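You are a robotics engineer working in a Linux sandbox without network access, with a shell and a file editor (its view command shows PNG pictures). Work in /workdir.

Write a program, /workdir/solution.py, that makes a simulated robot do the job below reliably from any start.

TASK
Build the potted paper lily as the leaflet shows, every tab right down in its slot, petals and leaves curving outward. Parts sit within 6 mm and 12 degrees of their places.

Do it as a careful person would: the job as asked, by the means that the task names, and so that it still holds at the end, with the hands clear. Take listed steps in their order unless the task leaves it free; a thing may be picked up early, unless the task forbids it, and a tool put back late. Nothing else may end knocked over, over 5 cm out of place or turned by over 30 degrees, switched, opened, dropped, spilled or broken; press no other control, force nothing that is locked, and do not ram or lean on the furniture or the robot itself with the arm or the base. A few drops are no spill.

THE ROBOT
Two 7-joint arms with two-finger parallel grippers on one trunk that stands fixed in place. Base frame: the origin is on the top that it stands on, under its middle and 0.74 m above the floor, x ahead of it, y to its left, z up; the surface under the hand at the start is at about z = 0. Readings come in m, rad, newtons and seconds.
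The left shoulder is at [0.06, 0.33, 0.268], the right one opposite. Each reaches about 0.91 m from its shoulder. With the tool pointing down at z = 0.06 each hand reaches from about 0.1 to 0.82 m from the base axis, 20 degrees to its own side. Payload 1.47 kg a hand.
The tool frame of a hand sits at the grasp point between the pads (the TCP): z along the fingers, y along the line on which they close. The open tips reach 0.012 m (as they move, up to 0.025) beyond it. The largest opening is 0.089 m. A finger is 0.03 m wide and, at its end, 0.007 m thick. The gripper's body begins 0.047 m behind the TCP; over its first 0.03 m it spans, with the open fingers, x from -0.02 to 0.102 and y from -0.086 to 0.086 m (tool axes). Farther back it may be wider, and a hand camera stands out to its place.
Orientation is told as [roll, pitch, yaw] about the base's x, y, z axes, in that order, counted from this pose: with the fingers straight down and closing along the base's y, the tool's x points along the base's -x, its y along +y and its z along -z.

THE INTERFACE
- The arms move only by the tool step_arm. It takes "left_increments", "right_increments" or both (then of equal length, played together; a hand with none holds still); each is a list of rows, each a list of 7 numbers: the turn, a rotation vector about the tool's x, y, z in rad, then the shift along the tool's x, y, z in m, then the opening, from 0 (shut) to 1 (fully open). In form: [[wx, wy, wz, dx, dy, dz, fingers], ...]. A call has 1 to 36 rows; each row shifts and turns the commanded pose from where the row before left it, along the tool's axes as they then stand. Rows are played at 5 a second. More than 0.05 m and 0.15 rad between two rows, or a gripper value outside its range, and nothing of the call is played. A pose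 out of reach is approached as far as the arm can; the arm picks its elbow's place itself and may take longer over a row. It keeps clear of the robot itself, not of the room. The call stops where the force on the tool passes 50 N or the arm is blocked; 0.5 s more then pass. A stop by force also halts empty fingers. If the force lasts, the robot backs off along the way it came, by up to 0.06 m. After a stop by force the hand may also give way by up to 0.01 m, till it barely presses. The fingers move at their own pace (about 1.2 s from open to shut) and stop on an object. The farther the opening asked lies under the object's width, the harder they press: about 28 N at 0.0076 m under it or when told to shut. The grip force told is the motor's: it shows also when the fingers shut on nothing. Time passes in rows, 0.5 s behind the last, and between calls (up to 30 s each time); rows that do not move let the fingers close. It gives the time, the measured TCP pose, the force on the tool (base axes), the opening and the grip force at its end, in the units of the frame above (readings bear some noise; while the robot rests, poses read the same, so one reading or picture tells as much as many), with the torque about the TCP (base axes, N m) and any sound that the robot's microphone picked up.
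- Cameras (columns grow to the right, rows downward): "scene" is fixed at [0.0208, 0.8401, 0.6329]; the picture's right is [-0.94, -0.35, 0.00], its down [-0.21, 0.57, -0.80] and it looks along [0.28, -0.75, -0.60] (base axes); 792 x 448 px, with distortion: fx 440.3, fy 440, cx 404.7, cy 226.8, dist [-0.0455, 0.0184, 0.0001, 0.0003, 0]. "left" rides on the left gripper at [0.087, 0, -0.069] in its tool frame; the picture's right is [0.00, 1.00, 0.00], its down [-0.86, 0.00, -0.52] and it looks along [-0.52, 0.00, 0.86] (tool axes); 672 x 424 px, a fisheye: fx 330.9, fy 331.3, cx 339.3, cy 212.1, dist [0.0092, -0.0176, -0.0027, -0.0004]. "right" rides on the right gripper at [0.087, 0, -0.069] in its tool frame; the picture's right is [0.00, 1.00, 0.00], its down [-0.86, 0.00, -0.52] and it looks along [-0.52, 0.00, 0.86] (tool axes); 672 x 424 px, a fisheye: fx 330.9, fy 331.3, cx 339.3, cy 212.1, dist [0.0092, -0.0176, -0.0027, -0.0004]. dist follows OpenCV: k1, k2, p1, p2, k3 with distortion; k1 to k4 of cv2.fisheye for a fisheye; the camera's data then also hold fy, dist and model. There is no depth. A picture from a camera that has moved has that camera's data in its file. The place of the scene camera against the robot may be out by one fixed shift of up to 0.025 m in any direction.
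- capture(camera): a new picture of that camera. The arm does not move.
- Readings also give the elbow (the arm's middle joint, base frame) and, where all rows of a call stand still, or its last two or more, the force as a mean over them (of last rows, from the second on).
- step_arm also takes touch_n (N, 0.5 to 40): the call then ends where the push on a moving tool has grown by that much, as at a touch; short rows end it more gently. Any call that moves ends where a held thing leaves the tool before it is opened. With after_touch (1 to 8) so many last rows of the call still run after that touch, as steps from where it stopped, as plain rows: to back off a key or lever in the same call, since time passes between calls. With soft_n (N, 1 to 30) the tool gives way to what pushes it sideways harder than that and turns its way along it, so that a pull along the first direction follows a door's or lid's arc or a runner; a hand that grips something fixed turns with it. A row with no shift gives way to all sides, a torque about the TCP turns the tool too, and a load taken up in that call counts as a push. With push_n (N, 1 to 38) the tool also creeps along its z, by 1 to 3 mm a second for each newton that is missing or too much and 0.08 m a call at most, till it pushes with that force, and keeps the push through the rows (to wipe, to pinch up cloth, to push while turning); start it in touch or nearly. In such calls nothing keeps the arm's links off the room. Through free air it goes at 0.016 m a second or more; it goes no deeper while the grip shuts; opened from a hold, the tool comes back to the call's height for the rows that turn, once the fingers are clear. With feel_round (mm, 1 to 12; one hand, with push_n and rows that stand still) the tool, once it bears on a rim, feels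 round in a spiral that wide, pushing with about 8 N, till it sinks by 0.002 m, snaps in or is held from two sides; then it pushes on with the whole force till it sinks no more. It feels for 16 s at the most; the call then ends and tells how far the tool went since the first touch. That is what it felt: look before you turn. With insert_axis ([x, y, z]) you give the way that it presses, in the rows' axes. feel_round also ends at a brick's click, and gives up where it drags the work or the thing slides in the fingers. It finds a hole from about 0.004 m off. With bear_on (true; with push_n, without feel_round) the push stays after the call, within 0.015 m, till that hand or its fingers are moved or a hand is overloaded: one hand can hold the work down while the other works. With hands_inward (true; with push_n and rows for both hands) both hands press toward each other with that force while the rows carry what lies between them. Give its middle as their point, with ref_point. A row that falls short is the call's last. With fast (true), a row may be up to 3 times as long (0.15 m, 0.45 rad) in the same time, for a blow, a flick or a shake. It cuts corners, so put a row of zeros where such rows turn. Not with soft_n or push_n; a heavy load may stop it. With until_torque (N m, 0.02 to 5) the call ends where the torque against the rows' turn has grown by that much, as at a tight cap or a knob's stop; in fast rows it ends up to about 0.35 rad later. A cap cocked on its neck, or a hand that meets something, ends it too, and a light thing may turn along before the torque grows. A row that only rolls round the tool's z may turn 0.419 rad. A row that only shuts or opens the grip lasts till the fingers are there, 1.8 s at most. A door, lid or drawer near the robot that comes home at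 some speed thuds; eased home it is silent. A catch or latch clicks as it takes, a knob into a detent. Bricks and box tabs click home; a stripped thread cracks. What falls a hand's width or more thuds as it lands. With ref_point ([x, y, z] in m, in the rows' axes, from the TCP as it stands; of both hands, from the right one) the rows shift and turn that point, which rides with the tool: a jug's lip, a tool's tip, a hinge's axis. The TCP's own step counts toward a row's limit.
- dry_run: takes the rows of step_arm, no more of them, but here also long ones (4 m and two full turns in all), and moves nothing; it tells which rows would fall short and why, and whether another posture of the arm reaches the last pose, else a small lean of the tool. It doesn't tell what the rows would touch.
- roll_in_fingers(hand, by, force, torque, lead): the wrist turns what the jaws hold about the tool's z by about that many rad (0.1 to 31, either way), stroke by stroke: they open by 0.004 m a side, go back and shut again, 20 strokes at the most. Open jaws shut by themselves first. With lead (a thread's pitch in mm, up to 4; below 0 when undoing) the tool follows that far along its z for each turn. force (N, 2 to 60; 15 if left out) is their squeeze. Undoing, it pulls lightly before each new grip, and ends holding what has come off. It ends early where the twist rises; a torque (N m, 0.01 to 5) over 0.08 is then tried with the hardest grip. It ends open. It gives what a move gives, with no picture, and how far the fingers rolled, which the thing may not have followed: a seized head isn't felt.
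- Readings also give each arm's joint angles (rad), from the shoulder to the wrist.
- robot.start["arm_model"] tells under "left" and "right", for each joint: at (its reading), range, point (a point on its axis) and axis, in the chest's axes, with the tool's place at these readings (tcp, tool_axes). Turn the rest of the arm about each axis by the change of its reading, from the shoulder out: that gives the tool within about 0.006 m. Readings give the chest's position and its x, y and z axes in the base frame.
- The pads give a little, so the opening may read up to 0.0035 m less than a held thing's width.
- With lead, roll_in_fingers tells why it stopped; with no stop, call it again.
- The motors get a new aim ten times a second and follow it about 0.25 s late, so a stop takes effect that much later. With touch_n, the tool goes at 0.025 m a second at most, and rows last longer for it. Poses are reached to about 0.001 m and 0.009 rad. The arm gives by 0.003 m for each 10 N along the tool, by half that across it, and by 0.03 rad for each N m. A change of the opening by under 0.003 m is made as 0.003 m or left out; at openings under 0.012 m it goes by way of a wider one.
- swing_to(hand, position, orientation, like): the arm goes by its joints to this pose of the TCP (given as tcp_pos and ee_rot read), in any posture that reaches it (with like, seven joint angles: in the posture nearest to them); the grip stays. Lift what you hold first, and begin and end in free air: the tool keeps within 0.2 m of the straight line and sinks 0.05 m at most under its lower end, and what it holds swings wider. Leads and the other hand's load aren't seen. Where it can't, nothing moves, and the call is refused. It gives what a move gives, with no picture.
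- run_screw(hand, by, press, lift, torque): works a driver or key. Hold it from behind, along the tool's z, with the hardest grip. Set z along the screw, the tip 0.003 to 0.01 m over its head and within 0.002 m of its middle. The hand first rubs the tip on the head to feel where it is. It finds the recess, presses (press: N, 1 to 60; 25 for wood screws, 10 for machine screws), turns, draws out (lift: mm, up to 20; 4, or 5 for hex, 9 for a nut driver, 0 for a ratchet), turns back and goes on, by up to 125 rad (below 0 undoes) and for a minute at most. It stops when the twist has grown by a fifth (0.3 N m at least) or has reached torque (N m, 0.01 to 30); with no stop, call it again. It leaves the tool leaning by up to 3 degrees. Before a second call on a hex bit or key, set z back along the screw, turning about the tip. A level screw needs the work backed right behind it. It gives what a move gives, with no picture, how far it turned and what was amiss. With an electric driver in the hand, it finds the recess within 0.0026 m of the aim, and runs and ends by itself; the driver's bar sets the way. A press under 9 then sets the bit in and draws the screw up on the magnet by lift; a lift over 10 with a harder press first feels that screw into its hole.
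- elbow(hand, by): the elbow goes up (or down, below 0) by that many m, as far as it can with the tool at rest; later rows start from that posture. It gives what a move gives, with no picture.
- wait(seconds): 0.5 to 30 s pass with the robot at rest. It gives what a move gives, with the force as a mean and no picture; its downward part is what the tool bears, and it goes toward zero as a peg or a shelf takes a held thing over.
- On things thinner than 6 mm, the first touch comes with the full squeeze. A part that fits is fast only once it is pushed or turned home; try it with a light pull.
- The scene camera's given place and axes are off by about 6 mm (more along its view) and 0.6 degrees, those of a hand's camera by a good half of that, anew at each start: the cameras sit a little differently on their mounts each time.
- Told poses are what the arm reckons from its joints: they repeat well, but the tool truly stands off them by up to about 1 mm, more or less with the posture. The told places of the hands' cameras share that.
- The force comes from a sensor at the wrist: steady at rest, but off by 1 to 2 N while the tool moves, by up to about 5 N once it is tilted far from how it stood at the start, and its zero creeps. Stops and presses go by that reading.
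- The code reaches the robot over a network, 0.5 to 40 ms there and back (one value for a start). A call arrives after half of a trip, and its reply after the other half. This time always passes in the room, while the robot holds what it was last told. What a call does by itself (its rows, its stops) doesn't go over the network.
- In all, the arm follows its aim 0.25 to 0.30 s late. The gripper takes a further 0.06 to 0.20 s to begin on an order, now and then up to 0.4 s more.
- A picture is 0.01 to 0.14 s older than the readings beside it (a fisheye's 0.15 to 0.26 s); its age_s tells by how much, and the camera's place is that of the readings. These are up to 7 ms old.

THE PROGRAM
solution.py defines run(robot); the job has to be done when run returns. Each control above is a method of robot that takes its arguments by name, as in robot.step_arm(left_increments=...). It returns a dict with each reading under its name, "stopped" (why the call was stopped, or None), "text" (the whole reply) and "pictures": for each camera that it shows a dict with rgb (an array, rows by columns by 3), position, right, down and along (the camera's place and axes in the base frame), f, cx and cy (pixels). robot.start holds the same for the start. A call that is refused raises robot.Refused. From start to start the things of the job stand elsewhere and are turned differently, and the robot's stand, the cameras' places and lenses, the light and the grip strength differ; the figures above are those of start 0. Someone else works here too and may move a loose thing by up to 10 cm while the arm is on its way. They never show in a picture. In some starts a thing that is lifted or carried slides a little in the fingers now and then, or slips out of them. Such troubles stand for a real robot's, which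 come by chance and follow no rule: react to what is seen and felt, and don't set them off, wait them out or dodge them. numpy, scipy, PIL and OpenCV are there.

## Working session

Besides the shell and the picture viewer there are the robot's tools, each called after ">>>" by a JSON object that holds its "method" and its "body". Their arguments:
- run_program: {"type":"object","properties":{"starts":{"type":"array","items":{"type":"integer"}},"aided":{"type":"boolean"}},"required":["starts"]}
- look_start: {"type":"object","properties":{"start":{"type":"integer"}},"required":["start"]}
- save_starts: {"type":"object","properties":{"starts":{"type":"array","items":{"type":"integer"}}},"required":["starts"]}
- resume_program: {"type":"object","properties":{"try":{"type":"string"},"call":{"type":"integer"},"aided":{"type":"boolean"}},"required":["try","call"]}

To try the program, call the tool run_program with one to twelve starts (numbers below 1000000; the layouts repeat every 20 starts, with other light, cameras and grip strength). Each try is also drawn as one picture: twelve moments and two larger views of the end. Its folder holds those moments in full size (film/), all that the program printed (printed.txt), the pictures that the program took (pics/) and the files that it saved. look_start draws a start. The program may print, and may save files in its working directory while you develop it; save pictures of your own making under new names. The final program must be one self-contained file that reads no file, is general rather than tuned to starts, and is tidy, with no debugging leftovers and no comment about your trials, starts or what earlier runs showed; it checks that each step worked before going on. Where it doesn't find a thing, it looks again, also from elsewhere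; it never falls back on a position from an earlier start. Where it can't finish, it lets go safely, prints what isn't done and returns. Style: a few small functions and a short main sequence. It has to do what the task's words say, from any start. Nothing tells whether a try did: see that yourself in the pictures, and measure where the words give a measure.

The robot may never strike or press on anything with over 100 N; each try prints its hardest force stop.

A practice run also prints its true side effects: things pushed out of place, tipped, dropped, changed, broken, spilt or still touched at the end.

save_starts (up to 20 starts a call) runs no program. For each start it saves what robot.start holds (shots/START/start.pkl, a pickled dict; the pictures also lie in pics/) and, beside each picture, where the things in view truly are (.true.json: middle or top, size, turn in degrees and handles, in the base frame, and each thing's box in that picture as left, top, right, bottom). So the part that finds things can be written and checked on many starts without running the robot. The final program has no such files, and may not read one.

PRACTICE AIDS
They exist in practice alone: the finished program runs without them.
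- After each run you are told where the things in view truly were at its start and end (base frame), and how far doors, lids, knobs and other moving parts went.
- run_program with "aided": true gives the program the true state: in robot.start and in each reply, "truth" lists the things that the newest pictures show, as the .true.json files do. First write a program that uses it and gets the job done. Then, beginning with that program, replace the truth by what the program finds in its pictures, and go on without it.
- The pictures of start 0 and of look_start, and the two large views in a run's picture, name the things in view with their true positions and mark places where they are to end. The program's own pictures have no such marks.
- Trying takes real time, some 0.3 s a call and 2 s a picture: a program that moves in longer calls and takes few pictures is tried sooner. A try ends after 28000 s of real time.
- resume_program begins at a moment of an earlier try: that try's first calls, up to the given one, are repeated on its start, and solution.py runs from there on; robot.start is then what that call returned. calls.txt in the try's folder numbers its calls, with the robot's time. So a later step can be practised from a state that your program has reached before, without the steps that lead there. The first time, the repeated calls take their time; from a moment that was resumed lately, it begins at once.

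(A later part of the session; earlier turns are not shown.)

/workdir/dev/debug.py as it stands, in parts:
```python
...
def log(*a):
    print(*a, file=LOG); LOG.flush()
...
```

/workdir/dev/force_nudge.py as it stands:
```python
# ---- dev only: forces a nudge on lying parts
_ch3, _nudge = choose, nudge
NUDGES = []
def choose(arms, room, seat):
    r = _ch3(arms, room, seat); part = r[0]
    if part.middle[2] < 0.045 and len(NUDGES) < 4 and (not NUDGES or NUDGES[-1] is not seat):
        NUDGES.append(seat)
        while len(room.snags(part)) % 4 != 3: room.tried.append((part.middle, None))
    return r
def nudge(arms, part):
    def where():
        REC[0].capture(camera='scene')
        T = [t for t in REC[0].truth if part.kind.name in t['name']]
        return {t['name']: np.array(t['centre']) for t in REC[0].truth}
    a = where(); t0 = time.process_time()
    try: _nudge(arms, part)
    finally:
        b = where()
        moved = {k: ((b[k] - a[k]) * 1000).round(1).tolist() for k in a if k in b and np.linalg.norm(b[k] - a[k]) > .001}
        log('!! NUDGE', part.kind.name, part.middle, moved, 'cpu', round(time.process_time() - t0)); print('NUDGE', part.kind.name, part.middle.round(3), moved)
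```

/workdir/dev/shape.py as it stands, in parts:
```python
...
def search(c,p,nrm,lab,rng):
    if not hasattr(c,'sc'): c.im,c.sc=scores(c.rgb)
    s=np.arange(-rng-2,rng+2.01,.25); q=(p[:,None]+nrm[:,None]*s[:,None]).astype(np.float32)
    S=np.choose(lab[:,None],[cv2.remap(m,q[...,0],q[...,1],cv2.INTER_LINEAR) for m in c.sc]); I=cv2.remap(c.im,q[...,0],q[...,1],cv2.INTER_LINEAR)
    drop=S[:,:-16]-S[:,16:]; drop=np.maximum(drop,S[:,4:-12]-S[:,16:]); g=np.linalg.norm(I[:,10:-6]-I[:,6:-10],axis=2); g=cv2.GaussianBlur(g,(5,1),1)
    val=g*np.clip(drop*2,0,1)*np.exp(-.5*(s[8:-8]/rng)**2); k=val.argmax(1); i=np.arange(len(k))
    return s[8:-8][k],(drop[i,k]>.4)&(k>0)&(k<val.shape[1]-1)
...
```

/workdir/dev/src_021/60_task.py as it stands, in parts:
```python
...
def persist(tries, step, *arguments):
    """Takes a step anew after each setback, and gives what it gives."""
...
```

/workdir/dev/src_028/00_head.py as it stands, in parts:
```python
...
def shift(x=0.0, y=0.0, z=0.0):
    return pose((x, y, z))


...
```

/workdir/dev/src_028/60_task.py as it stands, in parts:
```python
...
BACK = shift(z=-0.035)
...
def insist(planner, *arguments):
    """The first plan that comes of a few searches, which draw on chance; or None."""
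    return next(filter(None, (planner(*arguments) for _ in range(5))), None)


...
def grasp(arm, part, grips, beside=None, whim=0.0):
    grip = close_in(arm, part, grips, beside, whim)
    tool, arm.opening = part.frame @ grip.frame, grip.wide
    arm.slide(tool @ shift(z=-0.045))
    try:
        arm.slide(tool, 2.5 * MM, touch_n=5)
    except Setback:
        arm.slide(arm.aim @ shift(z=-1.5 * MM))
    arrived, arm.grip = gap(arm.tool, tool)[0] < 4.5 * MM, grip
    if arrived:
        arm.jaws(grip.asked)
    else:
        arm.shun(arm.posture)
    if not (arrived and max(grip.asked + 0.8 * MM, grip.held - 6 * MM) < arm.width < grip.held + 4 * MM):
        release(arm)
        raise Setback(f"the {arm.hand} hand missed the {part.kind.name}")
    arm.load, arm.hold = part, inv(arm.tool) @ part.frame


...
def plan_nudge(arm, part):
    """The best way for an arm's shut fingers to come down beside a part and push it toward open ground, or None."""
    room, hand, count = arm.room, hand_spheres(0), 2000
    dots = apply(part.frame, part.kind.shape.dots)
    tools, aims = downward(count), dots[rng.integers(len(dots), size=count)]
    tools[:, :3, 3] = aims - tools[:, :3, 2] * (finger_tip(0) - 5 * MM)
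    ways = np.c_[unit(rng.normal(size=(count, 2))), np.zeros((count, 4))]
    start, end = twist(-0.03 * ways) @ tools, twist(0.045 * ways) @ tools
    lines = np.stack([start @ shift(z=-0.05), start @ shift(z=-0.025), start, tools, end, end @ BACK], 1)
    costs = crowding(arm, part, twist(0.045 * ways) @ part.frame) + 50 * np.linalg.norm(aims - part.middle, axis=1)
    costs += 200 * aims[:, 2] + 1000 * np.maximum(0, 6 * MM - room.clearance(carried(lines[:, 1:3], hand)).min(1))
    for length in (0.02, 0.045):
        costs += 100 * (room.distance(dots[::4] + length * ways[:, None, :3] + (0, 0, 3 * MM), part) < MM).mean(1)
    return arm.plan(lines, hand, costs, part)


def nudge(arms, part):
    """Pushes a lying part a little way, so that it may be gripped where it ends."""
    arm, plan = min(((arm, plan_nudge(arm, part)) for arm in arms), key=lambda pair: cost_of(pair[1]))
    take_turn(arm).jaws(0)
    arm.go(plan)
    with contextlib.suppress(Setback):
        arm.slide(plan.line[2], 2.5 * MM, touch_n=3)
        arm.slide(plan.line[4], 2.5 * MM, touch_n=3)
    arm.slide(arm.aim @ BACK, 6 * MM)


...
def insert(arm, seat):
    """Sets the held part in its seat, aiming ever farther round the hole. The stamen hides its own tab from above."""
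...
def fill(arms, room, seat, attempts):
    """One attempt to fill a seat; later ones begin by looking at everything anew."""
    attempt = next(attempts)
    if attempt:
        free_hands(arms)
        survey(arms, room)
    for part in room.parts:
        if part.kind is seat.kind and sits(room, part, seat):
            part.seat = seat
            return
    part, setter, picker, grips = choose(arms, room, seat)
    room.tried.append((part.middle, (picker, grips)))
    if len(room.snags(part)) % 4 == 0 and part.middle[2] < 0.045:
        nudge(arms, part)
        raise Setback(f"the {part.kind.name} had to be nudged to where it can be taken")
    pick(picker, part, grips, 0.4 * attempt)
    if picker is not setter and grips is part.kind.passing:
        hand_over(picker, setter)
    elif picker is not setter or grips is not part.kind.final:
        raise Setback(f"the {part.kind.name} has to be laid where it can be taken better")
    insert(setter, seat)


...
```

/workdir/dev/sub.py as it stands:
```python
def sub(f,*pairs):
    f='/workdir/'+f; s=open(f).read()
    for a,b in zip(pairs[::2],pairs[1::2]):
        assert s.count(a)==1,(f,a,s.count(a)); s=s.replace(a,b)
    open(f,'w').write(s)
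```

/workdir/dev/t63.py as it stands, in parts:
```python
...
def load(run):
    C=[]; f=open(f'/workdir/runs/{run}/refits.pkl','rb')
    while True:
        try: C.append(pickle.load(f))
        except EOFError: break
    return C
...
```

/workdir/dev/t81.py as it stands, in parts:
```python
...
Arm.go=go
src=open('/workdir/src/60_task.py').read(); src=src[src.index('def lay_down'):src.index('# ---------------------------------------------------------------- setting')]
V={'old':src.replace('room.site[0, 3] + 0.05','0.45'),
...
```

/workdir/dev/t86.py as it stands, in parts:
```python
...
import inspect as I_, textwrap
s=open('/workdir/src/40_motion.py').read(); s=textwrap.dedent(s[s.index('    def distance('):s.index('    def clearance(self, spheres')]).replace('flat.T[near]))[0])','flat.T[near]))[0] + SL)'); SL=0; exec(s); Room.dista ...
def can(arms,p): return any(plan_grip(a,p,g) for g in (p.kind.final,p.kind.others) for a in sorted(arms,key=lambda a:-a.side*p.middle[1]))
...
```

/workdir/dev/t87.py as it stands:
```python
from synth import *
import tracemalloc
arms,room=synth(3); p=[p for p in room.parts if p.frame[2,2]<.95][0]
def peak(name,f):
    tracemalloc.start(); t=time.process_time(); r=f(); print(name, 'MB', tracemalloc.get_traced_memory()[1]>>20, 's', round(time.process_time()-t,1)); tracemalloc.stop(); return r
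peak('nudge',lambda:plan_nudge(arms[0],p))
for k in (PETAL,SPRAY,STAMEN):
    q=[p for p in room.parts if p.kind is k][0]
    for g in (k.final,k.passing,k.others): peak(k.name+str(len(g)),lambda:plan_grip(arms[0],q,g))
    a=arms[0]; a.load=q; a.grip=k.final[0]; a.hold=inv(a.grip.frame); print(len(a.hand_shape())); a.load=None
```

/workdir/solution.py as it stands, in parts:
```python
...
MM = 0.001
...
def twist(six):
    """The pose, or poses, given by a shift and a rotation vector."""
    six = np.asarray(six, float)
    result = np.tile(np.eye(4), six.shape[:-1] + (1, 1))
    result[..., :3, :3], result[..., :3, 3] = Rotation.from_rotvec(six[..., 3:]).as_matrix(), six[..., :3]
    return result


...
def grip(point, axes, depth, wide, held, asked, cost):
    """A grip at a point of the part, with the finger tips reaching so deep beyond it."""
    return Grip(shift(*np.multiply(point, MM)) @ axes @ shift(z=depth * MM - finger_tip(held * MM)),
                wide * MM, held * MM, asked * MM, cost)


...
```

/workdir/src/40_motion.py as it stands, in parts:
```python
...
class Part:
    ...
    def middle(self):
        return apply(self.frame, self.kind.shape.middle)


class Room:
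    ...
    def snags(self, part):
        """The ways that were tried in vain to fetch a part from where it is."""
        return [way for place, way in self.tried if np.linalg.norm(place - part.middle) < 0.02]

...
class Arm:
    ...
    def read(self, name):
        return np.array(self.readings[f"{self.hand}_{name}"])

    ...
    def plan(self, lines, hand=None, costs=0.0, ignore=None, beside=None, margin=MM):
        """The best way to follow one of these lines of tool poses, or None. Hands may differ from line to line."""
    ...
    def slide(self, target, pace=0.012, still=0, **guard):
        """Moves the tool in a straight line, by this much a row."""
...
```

```bash
cd /workdir && for sc in 1425:673 1425:1316 1448:307 1448:1120 1448:1500 1492:534 1492:213 1537:196 1559:177 1559:367 1470:546; do s=${sc%:*}; c=${sc#*:}; echo == $sc; grep -E "^($((c-3))|$((c-2))) " runs/028_start$s/log.txt | sed -E 's/q \[[^]]*\]//' | cut -c1-230; done; grep -n "def finger_tip" -A6 src/*.py; sed -n '/^def edge_grip/,$p;/^class Grip/,+12p' src/10_shapes.py | head -120
```

```text
== 1425:673
670 1222.7 swing l [389.8 214.   87.8]  F [0.1, 0.2, 0.4] w 0.0 21.9 dq 0.031  
671 1227.5 step_ l [375.3 193.5  44.3]  F [0.2, -0.2, 0.6] w 0.0 22.0   
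== 1425:1316
1313 2360.7 swing l [381.3 -67.1  90.3]  F [-0.4, -0.2, 0.7] w 0.0 17.6 dq 0.008  
1314 2365.5 step_ l [371.1 -46.   45.3]  F [-0.6, -0.2, 0.8] w 0.0 18.1   
== 1448:307
304 565.7 swing r [321.8 110.3  90.7]  F [-0.3, -0.1, 0.6] w 0.0 18.1 dq 0.018  
305 571.2 step_ r [322.2 111.9  39.5]  F [-0.3, 0.2, 0.2] w 0.0 17.5   
== 1448:1120
1117 2095.1 swing l [356.5 114.3  90.5]  F [-0.1, -0.4, 0.1] w 0.0 16.6 dq 0.065  
1118 2099.6 step_ l [349.1  95.3  45.5]  F [-0.2, -0.3, 0.7] w 0.0 17.3   
== 1448:1500
1497 2804.3 swing l [415.8  44.1  85.5]  F [-1.1, 0.6, -0.6] w 0.0 17.1 dq 0.008  
1498 2809.1 step_ l [394.9  43.1  39.5]  F [-1.4, 0.7, -0.3] w 0.0 16.1   
== 1492:534
531 1005.6 swing l [435.6 246.3  86.6]  F [1.1, -0.1, 0.0] w 0.0 22.7 dq 0.026  
532 1010.5 step_ l [416.5 256.6  40.3]  F [1.2, -0.2, 0.1] w 0.0 23.0   
== 1492:213
210 419.4 swing r [ 353.1 -232.5   89. ]  F [0.5, -0.2, 0.5] w 0.0 22.6 dq 0.047  
211 424.1 step_ r [ 344.3 -224.1   40.1]  F [0.5, -0.2, 0.5] w 0.0 23.3   
== 1537:196
193 348.5 swing l [454.2 -30.3  89.4]  F [-0.2, 1.0, -0.4] w 0.0 22.0 dq 0.016  
194 353.3 step_ l [458.4 -27.8  39. ]  F [-0.5, 0.9, -0.4] w 0.0 22.1   
== 1559:177
174 332.7 swing r [ 394.6 -202.5   90.5]  F [-0.1, 0.9, -0.4] w 0.0 22.6 dq 0.108  
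175 337.2 step_ r [ 387.4 -209.5   41.2]  F [-0.4, 0.6, -0.1] w 0.0 22.6   
== 1559:367
364 733.5 swing l [169.2 -76.7  80.3]  F [-0.5, 0.1, 0.1] w 0.0 22.5 dq 0.017  
365 738.2 step_ l [158.2 -80.2  31.6]  F [-0.4, 0.0, 0.4] w 0.0 22.6   
== 1470:546
543 1067.9 swing r [ 307.7 -151.5   99.5]  F [2.4, -1.9, -0.8] w 0.0 20.8 dq 0.132  
544 1072.5 step_ r [ 283.6 -150.2   56.4]  F [2.1, -2.0, -1.1] w 0.0 21.3   
src/10_shapes.py:134:def finger_tip(width):
src/10_shapes.py-135-    """How far the finger tips reach beyond the TCP at this opening."""
src/10_shapes.py-136-    return np.sqrt(0.055 ** 2 - (width / 2 - 0.009) ** 2) - 0.030
src/10_shapes.py-137-
src/10_shapes.py-138-
src/10_shapes.py-139-def leaf(length, slopes, side):
src/10_shapes.py-140-    return blade(length, slopes, (4.7, 7.2, 8.45, 8.3, 7, 3.95, 0.6), 0.29, GREEN,
class Grip:
    """A way to hold a part: the tool's pose in the part's frame, and the jaws' openings before and in the hold."""
    frame: np.ndarray
    wide: float
    held: float
    asked: float
    cost: float


def grip(point, axes, depth, wide, held, asked, cost):
    """A grip at a point of the part, with the finger tips reaching so deep beyond it."""
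    return Grip(shift(*np.multiply(point, MM)) @ axes @ shift(z=depth * MM - finger_tip(held * MM)),
                wide * MM, held * MM, asked * MM, cost)
```

```bash
cd /workdir && cat src/10_shapes.py | sed -n 60,260p
```

```text
@dataclass(eq=False)
class Grip:
    """A way to hold a part: the tool's pose in the part's frame, and the jaws' openings before and in the hold."""
    frame: np.ndarray
    wide: float
    held: float
    asked: float
    cost: float


def grip(point, axes, depth, wide, held, asked, cost):
    """A grip at a point of the part, with the finger tips reaching so deep beyond it."""
    return Grip(shift(*np.multiply(point, MM)) @ axes @ shift(z=depth * MM - finger_tip(held * MM)),
                wide * MM, held * MM, asked * MM, cost)


def stem_grips(height):
    """Grips on the faces of a flat stem, from its end or from either side; the camera is best on the tab's side."""
    ways = itertools.product(range(-105, 106, 15), (90, -90), (0, -12, 12), (4, 1), (18, 13))
    return [grip((0, 0, height - 0.04 * abs(slant)), turn("z", tip) @ turn("x", slant) @ turn("z", roll), depth,
                 wide, 5, 0, abs(tip) / 30 + (4 - depth) / 4 + (18 - wide) / 20 + 0.5 * (slant * roll > 0))
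            for slant, roll, tip, depth, wide in ways]


def stem_edge_grips():
    """Grips on the edges of the leaf spray's stem, from behind it, from its end or from under the leaves."""
    ways = itertools.product(range(-45, 166, 15), (180, 0), (3, 8), (4, 2))
    return [grip((0, 0, height), turn("y", slant) @ shift(9 * MM * ramp(slant, 105, 165)) @ turn("z", roll), depth,
                 24, 13.3, 5, 1.5 + (4 - depth) / 4)
            for slant, roll, height, depth in ways]


def blade_grips(x, z, slope, side=0, slants=(-120, -105, -90, -75, -60, 60, 75, 90, 105, 120)):
    """Grips on the faces of a blade that is turned to one side: over an edge at a slant of 90, over its tip at 180."""
    ways = itertools.product(slants, (90, -90), (0, -12, 12), (8, 2))
    point, axes = apply(turn("z", side), (x, 0, z)), turn("z", side) @ turn("y", slope)
    return [grip(point, axes @ turn("z", tip) @ turn("x", slant) @ turn("z", roll), depth, 26, 7, 0,
                 2 + abs(tip) / 30 + (8 - depth) / 8 + abs(abs(slant) - 90) / 60)
            for slant, roll, tip, depth in ways]


def leaf_grips():
    """Grips of last resort on the leaf spray's outer leaves, from outside or from their tips."""
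    return [replace(grip, cost=grip.cost + 4) for sign in (1, -1)
            for grip in blade_grips(41, 37, 90, 30 * sign, sign * np.arange(60, 121, 15))
            + blade_grips(56, 33.5, 113, 30 * sign, sign * np.arange(75, 181, 15))]


@dataclass(eq=False)
class Kind:
    """A kind of part. Final grips allow setting it in its seat; the others serve only to move it.

    Held at hover, a pose in the frame of its seat, it lets the hand's camera see the hole.
    A force over rub (N) on its way down means that its tab has met the hole's rim; then it is tried a step aside.
    """
    name: str
    shape: Shape
    colour: int
    turns: list
    hover: np.ndarray
    rub: float
    step: float
    final: list
    others: list

    def passing(self):
        """The grips that leave room for the other hand's final grip."""
        final = self.final[0]
        taker = np.vstack([carried(final.frame @ shift(z=z), hand_spheres(final.wide)) for z in (-0.03, 0)])
        return [grip for grip in self.others if len(self.turns) == 1
                and sphere_gap(carried(grip.frame, hand_spheres(grip.wide)), taker) > 0.012]


def finger_tip(width):
    """How far the finger tips reach beyond the TCP at this opening."""
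    return np.sqrt(0.055 ** 2 - (width / 2 - 0.009) ** 2) - 0.030


def leaf(length, slopes, side):
    return blade(length, slopes, (4.7, 7.2, 8.45, 8.3, 7, 3.95, 0.6), 0.29, GREEN,
                 shift(0.6 * MM, 0, 15 * MM) @ turn("z", side))


def filament(angle):
    frame = turn("z", angle) @ shift(3.3 * MM, 0, 38.4 * MM) @ turn("y", 14.7)
    return [rod((0, 28.2), (1.2, 1), PALE, frame, 5), rod((28.2, 40.8), (2.35, 2.35), ORANGE, frame, 6)]


def stamen_grips(height, leans, held):
    """Grips across the stamen from all round; rolled by 180 degrees, the camera is on the anthers' side."""
    ways = itertools.product(leans, (180, 0), range(0, 360, 15), (5, 2), (11, 5))
    return [grip((0, 0, height), turn("z", side) @ turn("y", 90 + lean) @ turn("z", roll), depth, held + spare, held,
                 held - 13, abs(lean - leans[0]) / 40 + (180 - roll) / 120 + (5 - depth) / 3 + (11 - spare) / 12)
            for lean, roll, side, depth, spare in ways]


TAB, COLLAR = 14 * MM, 8 * MM
PETAL = Kind("petal", Shape([block(3.6, 9.8, -13.8, 0), block(5, 12, 0, 7.8),
                             blade(109.2, (3.8, 31.1, 56.7, 85.8, 153.2),
                                   (6.4, 8.3, 11.6, 14.5, 17.1, 17.3, 15.1, 9.1, 0.5), 0.24, ORANGE,
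                                   shift(0.8 * MM, 0, 7.8 * MM))]), ORANGE, [0],
             shift(0.035, 0, 0.025) @ turn("y", 6), 0.8, 0.9 * MM,
             [grip((38, 0, 61), turn("y", 180 + lean), 12, wide, 35, 30, lean / 20 + (47 - wide) / 2)
              for wide in (47, 43) for lean in (0, 10)],
             stem_grips(2) + blade_grips(5, 29, 26) + blade_grips(24, 53, 55) + blade_grips(46, 63, 78))
SPRAY = Kind("leaf spray", Shape([block(3.6, 9.8, -14, 0), block(5, 13.3, 0, 16),
                                  leaf(94, (38.9, 58.6, 81.6, 109.1, 117.2), 0),
                                  *(leaf(81.4, (36, 55.9, 81.5, 111.7, 122.4), side) for side in (30.2, -30.2))]),
             GREEN, [0], shift(0.015, 0, 0.035) @ turn("y", 6), 0.55, 0.9 * MM,
             [grip((54, 0, 25), DOWN, 9, 85, 70, 63, 0)], stem_grips(3) + stem_edge_grips() + leaf_grips())
STAMEN = Kind("stamen bunch", Shape([rod((-14.5, -13.8, -12, 0, 0, 7, 19, 34, 47.5, 49.5, 78),
                                         (0.6, 2.1, 2.95, 2.95, 6, 6.75, 6.85, 6.4, 6.4, 2, 1.5), PALE),
                                     *(mesh for angle in range(0, 360, 60) for mesh in filament(angle))]),
              PALE, range(0, 360, 15), shift(z=0.032), 1.3, 2.2 * MM, stamen_grips(28, (15, 0, 30), 13),
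              stamen_grips(4, (0, -20, 20), 13) + stamen_grips(70, (0, -20, 20), 30))


@dataclass(eq=False)
class Seat:
    """A part's place, in the frame of the pot: z up from the table, x toward the slot in the soil."""
    name: str
    kind: Kind
    frame: np.ndarray


HEAD_HEIGHT = 0.121
SEATS = [Seat("leaf spray", SPRAY, shift(0.0375, 0, 0.065)), Seat("stamen bunch", STAMEN, shift(z=HEAD_HEIGHT)),
         *(Seat(f"petal at {angle} degrees", PETAL, turn("z", angle) @ shift(0.0185, 0, HEAD_HEIGHT))
           for angle in (0, 120, 240, 60, 180, 300))]
```

```bash
cd /workdir && for sc in 1425:673 1425:1316 1448:307 1448:1120 1448:1500 1492:534 1492:213 1537:196 1559:177 1559:367 1470:546; do s=${sc%:*}; c=${sc#*:}; echo == $sc; grep -A2 -E "^$((c-2)) " runs/028_start$s/log.txt | grep -v "^$((c-2)) " | head -1| sed -E 's/q \[[^]]*\]//' | cut -c1-330; done; python3 - <<'E'
import pickle
f=open('/workdir/runs/028_start1448/rec.pkl','rb'); pickle.load(f); n=0
while n<1500:
    c=pickle.load(f); r=pickle.load(f); n+=1
    if n in (306,307,1119,1120,1499,1500) and c[0]=='step_arm': print(n, r['text'][:420].replace('\n',' | ')); print([ (k,v) for k,v in r.items() if 'force' in k])
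E
```

```text
== 1425:673
672 1229.7 step_ l [383.6 181.5  44.8]  F [0.3, -0.4, 0.5] w 0.0 21.2  stopped in row 8 (left hand): the force on the tool changed by as much as was asked; the commanded pose now lies on the row's line, as far along as the tool got 
== 1425:1316
1315 2367.3 step_ l [380.3 -49.5  45.5]  F [-0.7, -0.1, 1.1] w 0.0 18.4  stopped in row 6 (left hand): the force on the tool changed by as much as was asked; the commanded pose now lies on the row's line, as far along as the tool got 
== 1448:307
306 573.3 step_ r [335.8 113.6  39.3]  F [-0.5, 0.2, 0.4] w 0.0 17.8  stopped in row 8 (right hand): the force on the tool changed by as much as was asked; the commanded pose now lies on the row's line, as far along as the tool got 
== 1448:1120
1119 2102.6 step_ l [373.4  94.9  45.4]  F [-0.2, -0.3, 0.2] w 0.0 16.4  stopped in row 12 (left hand): the force on the tool changed by as much as was asked; the commanded pose now lies on the row's line, as far along as the tool got 
== 1448:1500
1499 2811.4 step_ l [410.5  35.6  39.8]  F [-1.3, 0.7, -0.5] w 0.0 17.3  stopped in row 9 (left hand): the force on the tool changed by as much as was asked; the commanded pose now lies on the row's line, as far along as the tool got 
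== 1492:534
533 1013.4 step_ l [402.5 276.2  40.9]  F [1.4, -0.6, -0.1] w 0.0 22.8  stopped in row 12 (left hand): the force on the tool changed by as much as was asked; the commanded pose now lies on the row's line, as far along as the tool got 
== 1492:213
212 426.4 step_ r [ 358.4 -216.5   39.8]  F [0.4, 0.1, 0.6] w 0.0 22.3  stopped in row 9 (right hand): the force on the tool changed by as much as was asked; the commanded pose now lies on the row's line, as far along as the tool got 
== 1537:196
195 359.8 step_ l [440.8  37.   40.4]  F [-0.5, 1.0, -0.3] w 0.0 21.9  stopped in row 30 (left hand): the force on the tool changed by as much as was asked; the commanded pose now lies on the row's line, as far along as the tool got 
== 1559:177
176 343.1 step_ r [ 441. -181.   40.]  F [0.1, 0.8, -0.1] w 0.0 22.9  stopped in row 27 (right hand): the force on the tool changed by as much as was asked; the commanded pose now lies on the row's line, as far along as the tool got 
== 1559:367
366 743.4 step_ l [ 115.7 -112.3   30.5]  F [-0.4, 0.3, 0.1] w 0.0 22.6  stopped in row 24 (left hand): the force on the tool changed by as much as was asked; the commanded pose now lies on the row's line, as far along as the tool got 
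== 1470:546
545 1076.3 step_ r [ 311.1 -129.6   56.2]  F [2.3, -2.2, -1.2] w 0.0 21.1  stopped in row 17 (right hand): the force on the tool changed by as much as was asked; the commanded pose now lies on the row's line, as far along as the tool got 
306 clock: 573.3 | left_tcp_pos: [0.2402, 0.6184, 0.3799] | left_ee_rot: [-0.002, 0.0, -1.573] | left_wrist_force: [-0.2, 0.0, 0.1] | left_torque: [-0.01, -0.01, 0.0] | left_width: 0.0848 | left_grasp_force: 0.1 | left_joint angles: [-0.684, -0.463, -0.239, 2.032, -0.106, 1.562, 0.67] | left_elbow: [-0.014, 0.286, 0.5531] | right_tcp_pos: [0.3358, 0.1136, 0.0393] | right_ee_rot: [-0.009, 0.007, -1.569] | right_wrist_force: [-0.5, 0.2, 0.4] | ri
[('left_wrist_force', [-0.2, 0.0, 0.1]), ('left_grasp_force', 0.1), ('right_wrist_force', [-0.5, 0.2, 0.4]), ('right_grasp_force', 17.8)]
307 clock: 575.2 | left_tcp_pos: [0.2402, 0.6184, 0.3799] | left_ee_rot: [-0.002, 0.0, -1.573] | left_wrist_force: [-0.2, -0.1, 0.1] | left_torque: [0.0, -0.02, 0.0] | left_width: 0.0848 | left_grasp_force: 0.0 | left_joint angles: [-0.684, -0.463, -0.239, 2.032, -0.106, 1.562, 0.67] | left_elbow: [-0.014, 0.286, 0.5531] | right_tcp_pos: [0.3362, 0.1136, 0.0747] | right_ee_rot: [-0.007, 0.009, -1.569] | right_wrist_force: [-0.3, 0.2, 0.4] | rig
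[('left_wrist_force', [-0.2, -0.1, 0.1]), ('left_grasp_force', 0.0), ('right_wrist_force', [-0.3, 0.2, 0.4]), ('right_grasp_force', 17.4)]
1119 clock: 2102.6 | left_tcp_pos: [0.3734, 0.0949, 0.0454] | left_ee_rot: [-0.431, -0.017, -0.421] | left_wrist_force: [-0.2, -0.3, 0.2] | left_torque: [0.03, -0.06, -0.02] | left_width: 0.0 | left_grasp_force: 16.4 | left_joint angles: [0.18, 0.126, 0.318, 2.534, 0.77, 0.576, 2.539] | left_elbow: [0.142, 0.298, 0.5529] | right_tcp_pos: [0.2398, -0.5603, 0.3797] | right_ee_rot: [0.0, 0.002, -1.572] | right_wrist_force: [-0.6, 0.2, 1.0] | right_
[('left_wrist_force', [-0.2, -0.3, 0.2]), ('left_grasp_force', 16.4), ('right_wrist_force', [-0.6, 0.2, 1.0]), ('right_grasp_force', 0.1)]
1120 clock: 2104.3 | left_tcp_pos: [0.3787, 0.1091, 0.077] | left_ee_rot: [-0.429, -0.019, -0.421] | left_wrist_force: [-0.4, -0.3, 0.0] | left_torque: [0.03, -0.08, 0.0] | left_width: 0.0 | left_grasp_force: 17.2 | left_joint angles: [0.154, 0.023, 0.286, 2.536, 0.705, 0.686, 2.58] | left_elbow: [0.1141, 0.3071, 0.5601] | right_tcp_pos: [0.2398, -0.5603, 0.3797] | right_ee_rot: [0.0, 0.002, -1.572] | right_wrist_force: [-0.5, 0.3, 1.0] | right_
[('left_wrist_force', [-0.4, -0.3, 0.0]), ('left_grasp_force', 17.2), ('right_wrist_force', [-0.5, 0.3, 1.0]), ('right_grasp_force', 0.1)]
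1499 clock: 2811.4 | left_tcp_pos: [0.4105, 0.0356, 0.0398] | left_ee_rot: [-0.377, 0.162, -1.136] | left_wrist_force: [-1.3, 0.7, -0.5] | left_torque: [-0.13, -0.19, 0.0] | left_width: 0.0 | left_grasp_force: 17.3 | left_joint angles: [0.569, 0.482, 0.026, 1.953, 0.264, 1.056, 2.459] | left_elbow: [0.2131, 0.231, 0.5028] | right_tcp_pos: [0.2393, -0.5602, 0.3803] | right_ee_rot: [0.0, 0.0, -1.571] | right_wrist_force: [-0.2, 0.7, 0.5] | right_t
[('left_wrist_force', [-1.3, 0.7, -0.5]), ('left_grasp_force', 17.3), ('right_wrist_force', [-0.2, 0.7, 0.5]), ('right_grasp_force', 19.0)]
1500 clock: 2813.1 | left_tcp_pos: [0.4243, 0.0362, 0.0712] | left_ee_rot: [-0.377, 0.162, -1.136] | left_wrist_force: [-1.5, 1.0, -0.9] | left_torque: [-0.17, -0.18, 0.03] | left_width: 0.0 | left_grasp_force: 16.7 | left_joint angles: [0.559, 0.454, 0.016, 1.892, 0.25, 1.148, 2.468] | left_elbow: [0.2079, 0.236, 0.5091] | right_tcp_pos: [0.2393, -0.5602, 0.3803] | right_ee_rot: [0.0, 0.0, -1.571] | right_wrist_force: [-0.1, 0.6, 0.5] | right_t
[('left_wrist_force', [-1.5, 1.0, -0.9]), ('left_grasp_force', 16.7), ('right_wrist_force', [-0.1, 0.6, 0.5]), ('right_grasp_force', 18.3)]
```

```bash
cd /workdir && grep -n -B7 "missed the leaf" runs/028_start1425/log.txt | sed -E 's/q \[[^]]*\]//' | grep -v capture | cut -c1-210 | head -75
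```

```text
177-187 349.7 step_ l [400.2 -74.9  93.6]  F [0.5, 0.6, 0.4] w 0.0179 0.0   
178-   refit 2 close_in leaf spray [0.88 0.91] truth [ 0.3  0.7 -0.6  0.8] moved [-0.5  1.   1.2] [-0.5 -0.3  0.1] 
179-188 351.7 step_ l [397.5 -71.9  82.7]  F [-0.1, 1.1, 0.8] w 0.0127 0.0   
180-189 355.9 step_ l [395.1 -60.8  39. ]  F [0.1, 0.0, 0.2] w 0.0127 0.0   
181-190 357.1 step_ l [396.7 -62.1  40.2]  F [2.03, -1.25, 0.61] w 0.0092 27.1   
182-191 358.0 step_ l [395.3 -61.5  39.3]  F [0.79, -0.21, 0.57] w 0.0133 0.1   
183-192 360.0 step_ l [396.8 -69.5  73.1]  F [0.1, 0.5, 0.3] w 0.0133 0.0   
184:!! SETBACK the left hand missed the leaf spray
--
213-222 407.7 step_ r [401.1 -74.   93.2]  F [0.1, 0.9, 0.4] w 0.0179 0.0   
214-   refit 4 close_in leaf spray [0.91 0.92] truth [-0.8  1.7 -0.6  0.2] moved [0.4 1.9 0.4] [-0.9 -1.8  0. ] 
215-223 409.4 step_ r [398.5 -70.5  82.3]  F [0.1, 1.1, 0.3] w 0.0127 0.0   
216-224 413.8 step_ r [395.9 -60.3  37.2]  F [0.1, 0.9, 0.2] w 0.0127 0.0   
217-225 415.0 step_ r [397.4 -60.9  38.3]  F [1.67, 0.54, 0.69] w 0.01 26.8   
218-226 416.6 step_ r [396.  -60.   37.2]  F [0.64, 0.62, 0.6] w 0.0123 0.1   
219-227 418.4 step_ r [398.3 -67.9  71.7]  F [-0.3, 1.2, 0.0] w 0.0123 0.1   
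220:!! SETBACK the right hand missed the leaf spray
--
249-257 466.4 step_ l [391.2 -66.4  93.4]  F [0.7, -0.1, 0.3] w 0.0133 0.0   
250-   refit 6 close_in leaf spray [0.9  0.92] truth [-0.2  0.8 -0.1 -0. ] moved [-0.1 -0.1  0.4] [-1.2 -1.3 -1.4] 
251-258 468.1 step_ l [389.2 -66.7  83.4]  F [0.4, -0.2, 0.3] w 0.0185 0.1   
252-259 472.5 step_ l [393.8 -60.2  38.2]  F [0.3, -0.3, 0.2] w 0.0185 0.1   
253-260 473.7 step_ l [395.7 -60.7  39.1]  F [2.09, -0.44, 0.52] w 0.01 26.9   
254-261 474.9 step_ l [394.3 -60.   38. ]  F [1.29, -0.36, 0.62] w 0.0185 0.1   
255-262 476.7 step_ l [390.4 -65.   72.3]  F [0.3, 0.1, 0.3] w 0.0185 0.0   
256:!! SETBACK the left hand missed the leaf spray
--
315-319 585.0 step_ r [442.  -43.2  93.6]  F [0.1, 0.9, -0.5] w 0.0123 0.1   
316-   refit 8 close_in leaf spray [0.89 0.91] truth [ 0.1  1.5 -0.6  0.8] moved [-0.4  1.5 -0.3] [-0.9 -0.6  0.4] 
317-320 586.3 step_ r [438.5 -42.   83.1]  F [0.0, 1.0, -0.7] w 0.0123 0.2   
318-321 590.5 step_ r [429.8 -36.8  38.6]  F [-0.3, 0.7, -0.2] w 0.0123 0.1   
319-322 591.6 step_ r [431.1 -36.4  40.4]  F [1.13, 1.49, -0.44] w 0.0096 26.6   
320-323 592.8 step_ r [430.2 -36.7  39.1]  F [0.25, 1.26, -0.46] w 0.0133 0.1   
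321-324 594.6 step_ r [436.5 -39.8  72.9]  F [0.1, 1.2, -0.9] w 0.0133 0.1   
322:!! SETBACK the right hand missed the leaf spray
--
388-388 713.2 step_ l [478.2   2.6  91.4]  F [0.6, -0.1, 0.7] w 0.0179 0.0   
389-   refit 10 close_in leaf spray [0.93 0.98] truth [-1.5 -0.7 -1.2  0.8] moved [-0.5  2.3  1. ] [-0.1 -0.5  0.5] 
390-389 714.5 step_ l [473.8   3.9  80.7]  F [0.5, -0.3, 0.5] w 0.0127 0.1   
391-390 718.7 step_ l [462.9   9.6  37.6]  F [0.7, -0.4, 0.6] w 0.0127 0.0   
392-391 720.0 step_ l [463.   10.7  38.7]  F [-0.24, 1.23, 2.84] w 0.0104 27.1   
393-392 722.4 step_ l [463.   11.   39.9]  F [0.57, -0.09, 0.99] w 0.0133 0.0   
394-393 724.2 step_ l [471.1   5.5  70.6]  F [0.5, -0.1, 0.6] w 0.0133 0.0   
395:!! SETBACK the left hand missed the leaf spray
--
423-422 766.3 step_ r [476.8   2.3  89.6]  F [-0.1, 1.1, -1.0] w 0.0133 0.1   
424-   refit 12 close_in leaf spray [0.94 0.98] truth [-0.7  0.3 -0.1  0.5] moved [ 0.7 -1.4 -2.4] [ 1.8 -2.7  0.8] 
425-423 767.6 step_ r [475.6   7.9  82.4]  F [0.1, 1.1, -0.6] w 0.0133 0.1   
426-424 771.8 step_ r [463.4  12.8  39. ]  F [0.0, 0.5, -0.4] w 0.0133 0.0   
427-425 773.0 step_ r [463.6  13.6  40. ]  F [-0.62, 1.79, 0.54] w 0.0092 26.8   
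428-426 773.9 step_ r [464.5  12.6  38.8]  F [-0.49, 1.47, 0.03] w 0.0133 0.0   
429-427 775.7 step_ r [473.    8.5  73.1]  F [-0.2, 1.0, -0.8] w 0.0133 0.0   
430:!! SETBACK the right hand missed the leaf spray
--
461-459 825.0 step_ l [478.4   6.4  91.8]  F [0.7, -0.3, 0.7] w 0.0185 0.0   
462-   refit 14 close_in leaf spray [0.97 0.96] truth [-1.1 -0.5 -0.7  0.7] moved [0.  1.  1.7] [ 0.2 -0.7 -0.3] 
463-460 826.1 step_ l [474.7   6.2  81.1]  F [0.5, -0.4, 0.1] w 0.0133 0.2   
464-461 830.2 step_ l [462.4  11.2  37.8]  F [0.2, -0.2, 0.5] w 0.0133 0.0   
465-462 831.5 step_ l [462.6  12.6  39.4]  F [-0.34, 1.69, 2.81] w 0.01 26.5   
466-463 833.3 step_ l [462.3  13.   40.1]  F [0.21, 0.2, 1.24] w 0.0123 0.0   
467-464 835.1 step_ l [472.2   7.6  71.7]  F [0.5, -0.3, 0.6] w 0.0123 0.1   
468:!! SETBACK the left hand missed the leaf spray
--
533-527 956.4 step_ l [510.6  25.6  92.2]  F [0.4, 0.0, 0.6] w 0.0123 0.0   
534-   refit 16 close_in leaf spray [0.89 0.89] truth [-0.5  1.   0.3 -0.1] moved [-0.5  1.1  0. ] [-0.1 -0.3  0.5] 
535-528 957.7 step_ l [508.5  27.9  82.1]  F [0.8, -0.4, 0.6] w 0.0123 0.0   
536-529 961.9 step_ l [499.7  37.5  39. ]  F [0.8, -0.2, 0.8] w 0.0123 0.0   
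537-530 963.3 step_ l [500.2  38.1  39.5]  F [0.69, 0.75, 1.73] w 0.0096 26.8   
538-531 964.8 step_ l [499.2  37.6  39. ]  F [0.73, 0.39, 1.11] w 0.0133 0.1   
539-532 966.6 step_ l [505.6  29.6  72.3]  F [0.3, -0.3, 0.5] w 0.0133 0.0   
540:!! SETBACK the left hand missed the leaf spray
```

```bash
cd /workdir && python3 - <<'E'
import glob,re
for f in sorted(glob.glob('runs/02[0-8]_start*/log.txt')):
    L=open(f).read().split('\n'); ch=''
    for i,l in enumerate(L):
        if l.startswith('chosen'): ch=l.split()[-1]
        if 'SETBACK' in l and 'missed' in l:
            P=[x for x in L[i-7:i] if re.match(r'\d+ [\d.]+ step',x)]
            W=[re.search(r' w ([\d.]+) ([\d.-]+)(.*)',x).groups() for x in P[-5:]]
            R=[x for x in L[i-9:i] if 'refit' in x]
            print(f[5:18],l[15:],ch,[(round(float(w)*1000,1),round(float(g)),'STOP' if 'stopped' in s else '') for w,g,s in W[:-1]], re.search(r'truth (\[.*?\]|None)',R[-1]).group(1) if R else '')
E
```

```text
020_start250/ right hand missed the petal others [(26.4, 0, ''), (26.4, 0, ''), (9.6, 28, ''), (26.0, 0, '')] [-1.6  2.2 -0.1  0. ]
020_start78/l right hand missed the petal passing [(47.2, 0, ''), (46.7, 0, 'STOP'), (46.7, 0, ''), (46.7, 0, '')] [-0.3 -0.7  0.5  0.3]
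021_start361/ right hand missed the petal passing [(18.0, 0, ''), (18.0, 0, ''), (18.0, 0, ''), (18.0, 0, '')] [ 0.6  2.1  0.7 -1.3]
021_start426/ right hand missed the petal passing [(26.0, 0, ''), (26.0, 0, ''), (26.0, 0, ''), (26.0, 0, '')] [ 1.2 -0.2  0.9 -0.9]
021_start426/ right hand missed the petal passing [(25.5, 0, ''), (25.5, 0, ''), (25.5, 0, ''), (25.5, 0, '')] [ 0.9 -0.1 -0.2 -0.6]
021_start426/ right hand missed the petal others [(25.5, 0, ''), (25.5, 0, ''), (25.5, 0, ''), (25.5, 0, '')] [ 0.6 -0.2 -1.2 -1.6]
021_start535/ right hand missed the petal final [(46.7, 0, ''), (46.7, 0, 'STOP'), (46.7, 0, ''), (46.7, 0, '')] [-1.1 -1.1  1.5  0.2]
021_start535/ left hand missed the petal final [(47.5, 1, ''), (47.1, 0, 'STOP'), (47.1, 0, ''), (47.1, 0, '')] [ 0.6  0.7 -0.1  0.4]
021_start535/ right hand missed the petal final [(47.1, 0, ''), (47.1, 0, 'STOP'), (47.1, 0, ''), (47.1, 0, '')] [-1.  -0.8  0.9  0.7]
024_start1/lo right hand missed the petal passing [(18.0, 0, ''), (12.9, 0, ''), (12.9, 0, ''), (12.9, 0, '')] [-0.4  0.1 -0.5 -2.1]
024_start4/lo left hand missed the leaf spray passing [(24.0, 0, ''), (24.0, 0, ''), (18.7, 25, ''), (24.0, 0, '')] [ 0.5 -1.5 -0.7  1.5]
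024_start4/lo left hand missed the leaf spray passing [(24.0, 0, ''), (24.0, 0, ''), (18.7, 25, ''), (24.4, 0, '')] [ 1.6 -3.3 -1.   0.6]
024_start7/lo left hand missed the leaf spray passing [(17.5, 0, ''), (17.5, 0, ''), (9.7, 27, ''), (17.5, 0, '')] [-1.  -1.2 -1.2 -0.4]
025_start10/l left hand missed the leaf spray others [(24.4, 0, ''), (24.4, 0, ''), (17.5, 28, ''), (24.1, 0, '')] [ 0.3  1.1 -2.6  0.1]
025_start15/l left hand missed the leaf spray others [(24.5, 0, ''), (24.5, 0, ''), (17.6, 28, ''), (23.6, 0, '')] [ 0.6 -0.5 -1.7 -0.5]
025_start8/lo left hand missed the leaf spray others [(24.0, 0, ''), (24.0, 0, ''), (17.6, 28, ''), (24.0, 0, '')] [-0.7  1.3 -1.7 -0.1]
025_start8/lo right hand missed the petal passing [(26.0, 0, ''), (26.0, 0, 'STOP'), (26.0, 0, ''), (26.0, 0, '')] [ 0.2 -0.7 -0.2 -0.4]
025_start8/lo left hand missed the petal passing [(18.0, 0, ''), (18.0, 0, 'STOP'), (18.0, 0, ''), (18.0, 0, '')] [-1.   1.6  0.7 -0.1]
025_start8/lo left hand missed the petal passing [(18.0, 0, ''), (18.0, 0, 'STOP'), (18.0, 0, ''), (18.0, 0, '')] [-0.9  1.1  0.5 -0. ]
025_start8/lo left hand missed the petal passing [(18.0, 0, ''), (18.0, 0, 'STOP'), (18.0, 0, ''), (18.0, 0, '')] [-0.9  1.   0.5 -0.1]
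025_start8/lo left hand missed the petal passing [(18.0, 0, ''), (18.0, 0, 'STOP'), (18.0, 0, ''), (18.0, 0, '')] [-1.   1.4  0.7 -0.1]
028_start1425 left hand missed the leaf spray others [(12.7, 0, ''), (12.7, 0, ''), (9.2, 27, ''), (13.3, 0, '')] [ 0.3  0.7 -0.6  0.8]
028_start1425 right hand missed the leaf spray others [(12.7, 0, ''), (12.7, 0, ''), (10.0, 27, ''), (12.3, 0, '')] [-0.8  1.7 -0.6  0.2]
028_start1425 left hand missed the leaf spray others [(18.5, 0, ''), (18.5, 0, ''), (10.0, 27, ''), (18.5, 0, '')] [-0.2  0.8 -0.1 -0. ]
028_start1425 right hand missed the leaf spray others [(12.3, 0, ''), (12.3, 0, ''), (9.6, 27, ''), (13.3, 0, '')] [ 0.1  1.5 -0.6  0.8]
028_start1425 left hand missed the leaf spray others [(12.7, 0, ''), (12.7, 0, ''), (10.4, 27, ''), (13.3, 0, '')] [-1.5 -0.7 -1.2  0.8]
028_start1425 right hand missed the leaf spray others [(13.3, 0, ''), (13.3, 0, ''), (9.2, 27, ''), (13.3, 0, '')] [-0.7  0.3 -0.1  0.5]
028_start1425 left hand missed the leaf spray others [(13.3, 0, ''), (13.3, 0, ''), (10.0, 26, ''), (12.3, 0, '')] [-1.1 -0.5 -0.7  0.7]
028_start1425 left hand missed the leaf spray others [(12.3, 0, ''), (12.3, 0, ''), (9.6, 27, ''), (13.3, 0, '')] [-0.5  1.   0.3 -0.1]
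028_start1448 left hand missed the leaf spray others [(23.5, 0, ''), (23.5, 0, ''), (18.9, 23, ''), (23.9, 0, '')] [-2.1  2.5 -3.8  0. ]
028_start1492 left hand missed the stamen bunch final [(23.9, 0, ''), (23.9, 0, 'STOP'), (23.9, 0, ''), (23.9, 0, '')] [0.3 0.4 0.5 0.5]
028_start1514 left hand missed the leaf spray others [(24.0, 0, ''), (24.0, 0, 'STOP'), (24.0, 0, ''), (24.0, 0, '')] [-0.5  0.3 -1.5  0.6]
028_start1514 right hand missed the leaf spray others [(24.0, 0, ''), (24.0, 0, ''), (18.4, 27, ''), (23.6, 0, '')] [-1.5 -0.4 -1.2 -0.1]
028_start1514 right hand missed the leaf spray others [(23.6, 0, ''), (23.6, 0, 'STOP'), (23.6, 0, ''), (23.6, 0, '')] [-1.8  0.4 -2.1 -0.6]
```

```bash
cd /workdir && grep -n "def persist" -A14 src/*.py && python3 - <<'E'
import sys; sys.path.insert(0,'dev')
from sub import sub
sub('src/60_task.py',
'''max(grip.asked + 0.8 * MM, grip.held - 6 * MM) < arm.width < grip.held + 4 * MM):''',
'''max(grip.asked + 0.8 * MM, grip.held - 6 * MM) < arm.width < grip.held + 6 * MM):''',
'''twist(0.045 * ways) @ tools''','''twist(0.06 * ways) @ tools''',
'''twist(0.045 * ways) @ part.frame''','''twist(0.05 * ways) @ part.frame''',
'''for length in (0.02, 0.045):''','''for length in (0.02, 0.05):''',
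'''        arm.slide(plan.line[4], 2.5 * MM, touch_n=3)
''','''        persist(3, functools.partial(arm.slide, plan.line[4], 3 * MM, touch_n=3))
''',
'''    if len(room.snags(part)) % 4 == 0 and part.middle[2] < 0.045:
''','''    stuck = len(room.snags(part)) % 4 == 0 or not insist(plan_grip, picker, part, grips)
    if stuck and part.middle[2] < 0.045:
''')
sub('src/40_motion.py','The ways that were tried in vain to fetch a part from where it is.','The ways that have been tried to fetch a part from where it is now.')
E
dev/build.sh; sed -n '/^def plan_nudge/,/^# ---/p' solution.py
```

```text
src/00_head.py:34:def persist(tries, step, *arguments):
src/00_head.py-35-    """Takes a step anew after each setback, and gives what it gives."""
src/00_head.py-36-    for _ in range(tries - 1):
src/00_head.py-37-        try:
src/00_head.py-38-            return step(*arguments)
src/00_head.py-39-        except Setback as setback:
src/00_head.py-40-            print(f"Trying again: {setback}")
src/00_head.py-41-    return step(*arguments)
src/00_head.py-42-
src/00_head.py-43-
src/00_head.py-44-# ---------------------------------------------------------------- poses
src/00_head.py-45-
src/00_head.py-46-def pose(place=(0, 0, 0), axes=np.eye(3)):
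src/00_head.py-47-    result = np.eye(4)
src/00_head.py-48-    result[:3, :3], result[:3, 3] = axes, place
1673 solution.py
def plan_nudge(arm, part):
    """The best way for an arm's shut fingers to come down beside a part and push it toward open ground, or None."""
    room, hand, count = arm.room, hand_spheres(0), 2000
    dots = apply(part.frame, part.kind.shape.dots)
    tools, aims = downward(count), dots[rng.integers(len(dots), size=count)]
    tools[:, :3, 3] = aims - tools[:, :3, 2] * (finger_tip(0) - 5 * MM)
    ways = np.c_[unit(rng.normal(size=(count, 2))), np.zeros((count, 4))]
    start, end = twist(-0.03 * ways) @ tools, twist(0.06 * ways) @ tools
    lines = np.stack([start @ shift(z=-0.05), start @ shift(z=-0.025), start, tools, end, end @ BACK], 1)
    costs = crowding(arm, part, twist(0.05 * ways) @ part.frame) + 50 * np.linalg.norm(aims - part.middle, axis=1)
    costs += 200 * aims[:, 2] + 1000 * np.maximum(0, 6 * MM - room.clearance(carried(lines[:, 1:3], hand)).min(1))
    for length in (0.02, 0.05):
        costs += 100 * (room.distance(dots[::4] + length * ways[:, None, :3] + (0, 0, 3 * MM), part) < MM).mean(1)
    return arm.plan(lines, hand, costs, part)


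def nudge(arms, part):
    """Pushes a lying part a little way, so that it may be gripped where it ends."""
    arm, plan = min(((arm, plan_nudge(arm, part)) for arm in arms), key=lambda pair: cost_of(pair[1]))
    take_turn(arm).jaws(0)
    arm.go(plan)
    with contextlib.suppress(Setback):
        arm.slide(plan.line[2], 2.5 * MM, touch_n=3)
        persist(3, functools.partial(arm.slide, plan.line[4], 3 * MM, touch_n=3))
    arm.slide(arm.aim @ BACK, 6 * MM)


# ---------------------------------------------------------------- setting parts
```

```bash
cd /workdir && python3 - <<'E'
import sys; sys.path.insert(0,'dev')
from sub import sub
sub('src/60_task.py',
'''    start, end = twist(-0.03 * ways) @ tools, twist(0.06 * ways) @ tools
    lines = np.stack([start @ shift(z=-0.05), start @ shift(z=-0.025), start, tools, end, end @ BACK], 1)
''','''    push = [twist(length * ways) @ tools for length in (-0.03, 0, 0.03, 0.06)]
    lines = np.stack([push[0] @ shift(z=-0.05), push[0] @ shift(z=-0.025), *push, push[-1] @ BACK], 1)
''','''plan.line[4], 3 * MM''','''plan.line[-2], 3 * MM''')
s=open('dev/force_nudge.py').read()
open('dev/log_nudge.py','w').write('# ---- dev only: logs nudges\n_nudge = nudge\n'+s[s.index('def nudge'):])
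E
cd dev && OMP_NUM_THREADS=1 python3 t87.py | head -1; cd ..; dev/build.sh && timeout 400 dev/all.sh 3 19; dev/build.sh dev/debug.py dev/trouble.py dev/log_nudge.py; rm -rf dev/src_029; cp -r src dev/src_029
```

```text
nudge MB 173 s 4.0
1673 solution.py
== start 3|   carry 633 [-0.23 -0.36  0.06] [0.22 0.49 0.49] out 0.05|   swings 112 travel 40.2 time 163|
== start 19|   carry 501 [-0.18 -0.3   0.06] [0.28 0.45 0.66] out 0.15|   swings 95 travel 33.6 time 104|
1822 solution.py
```

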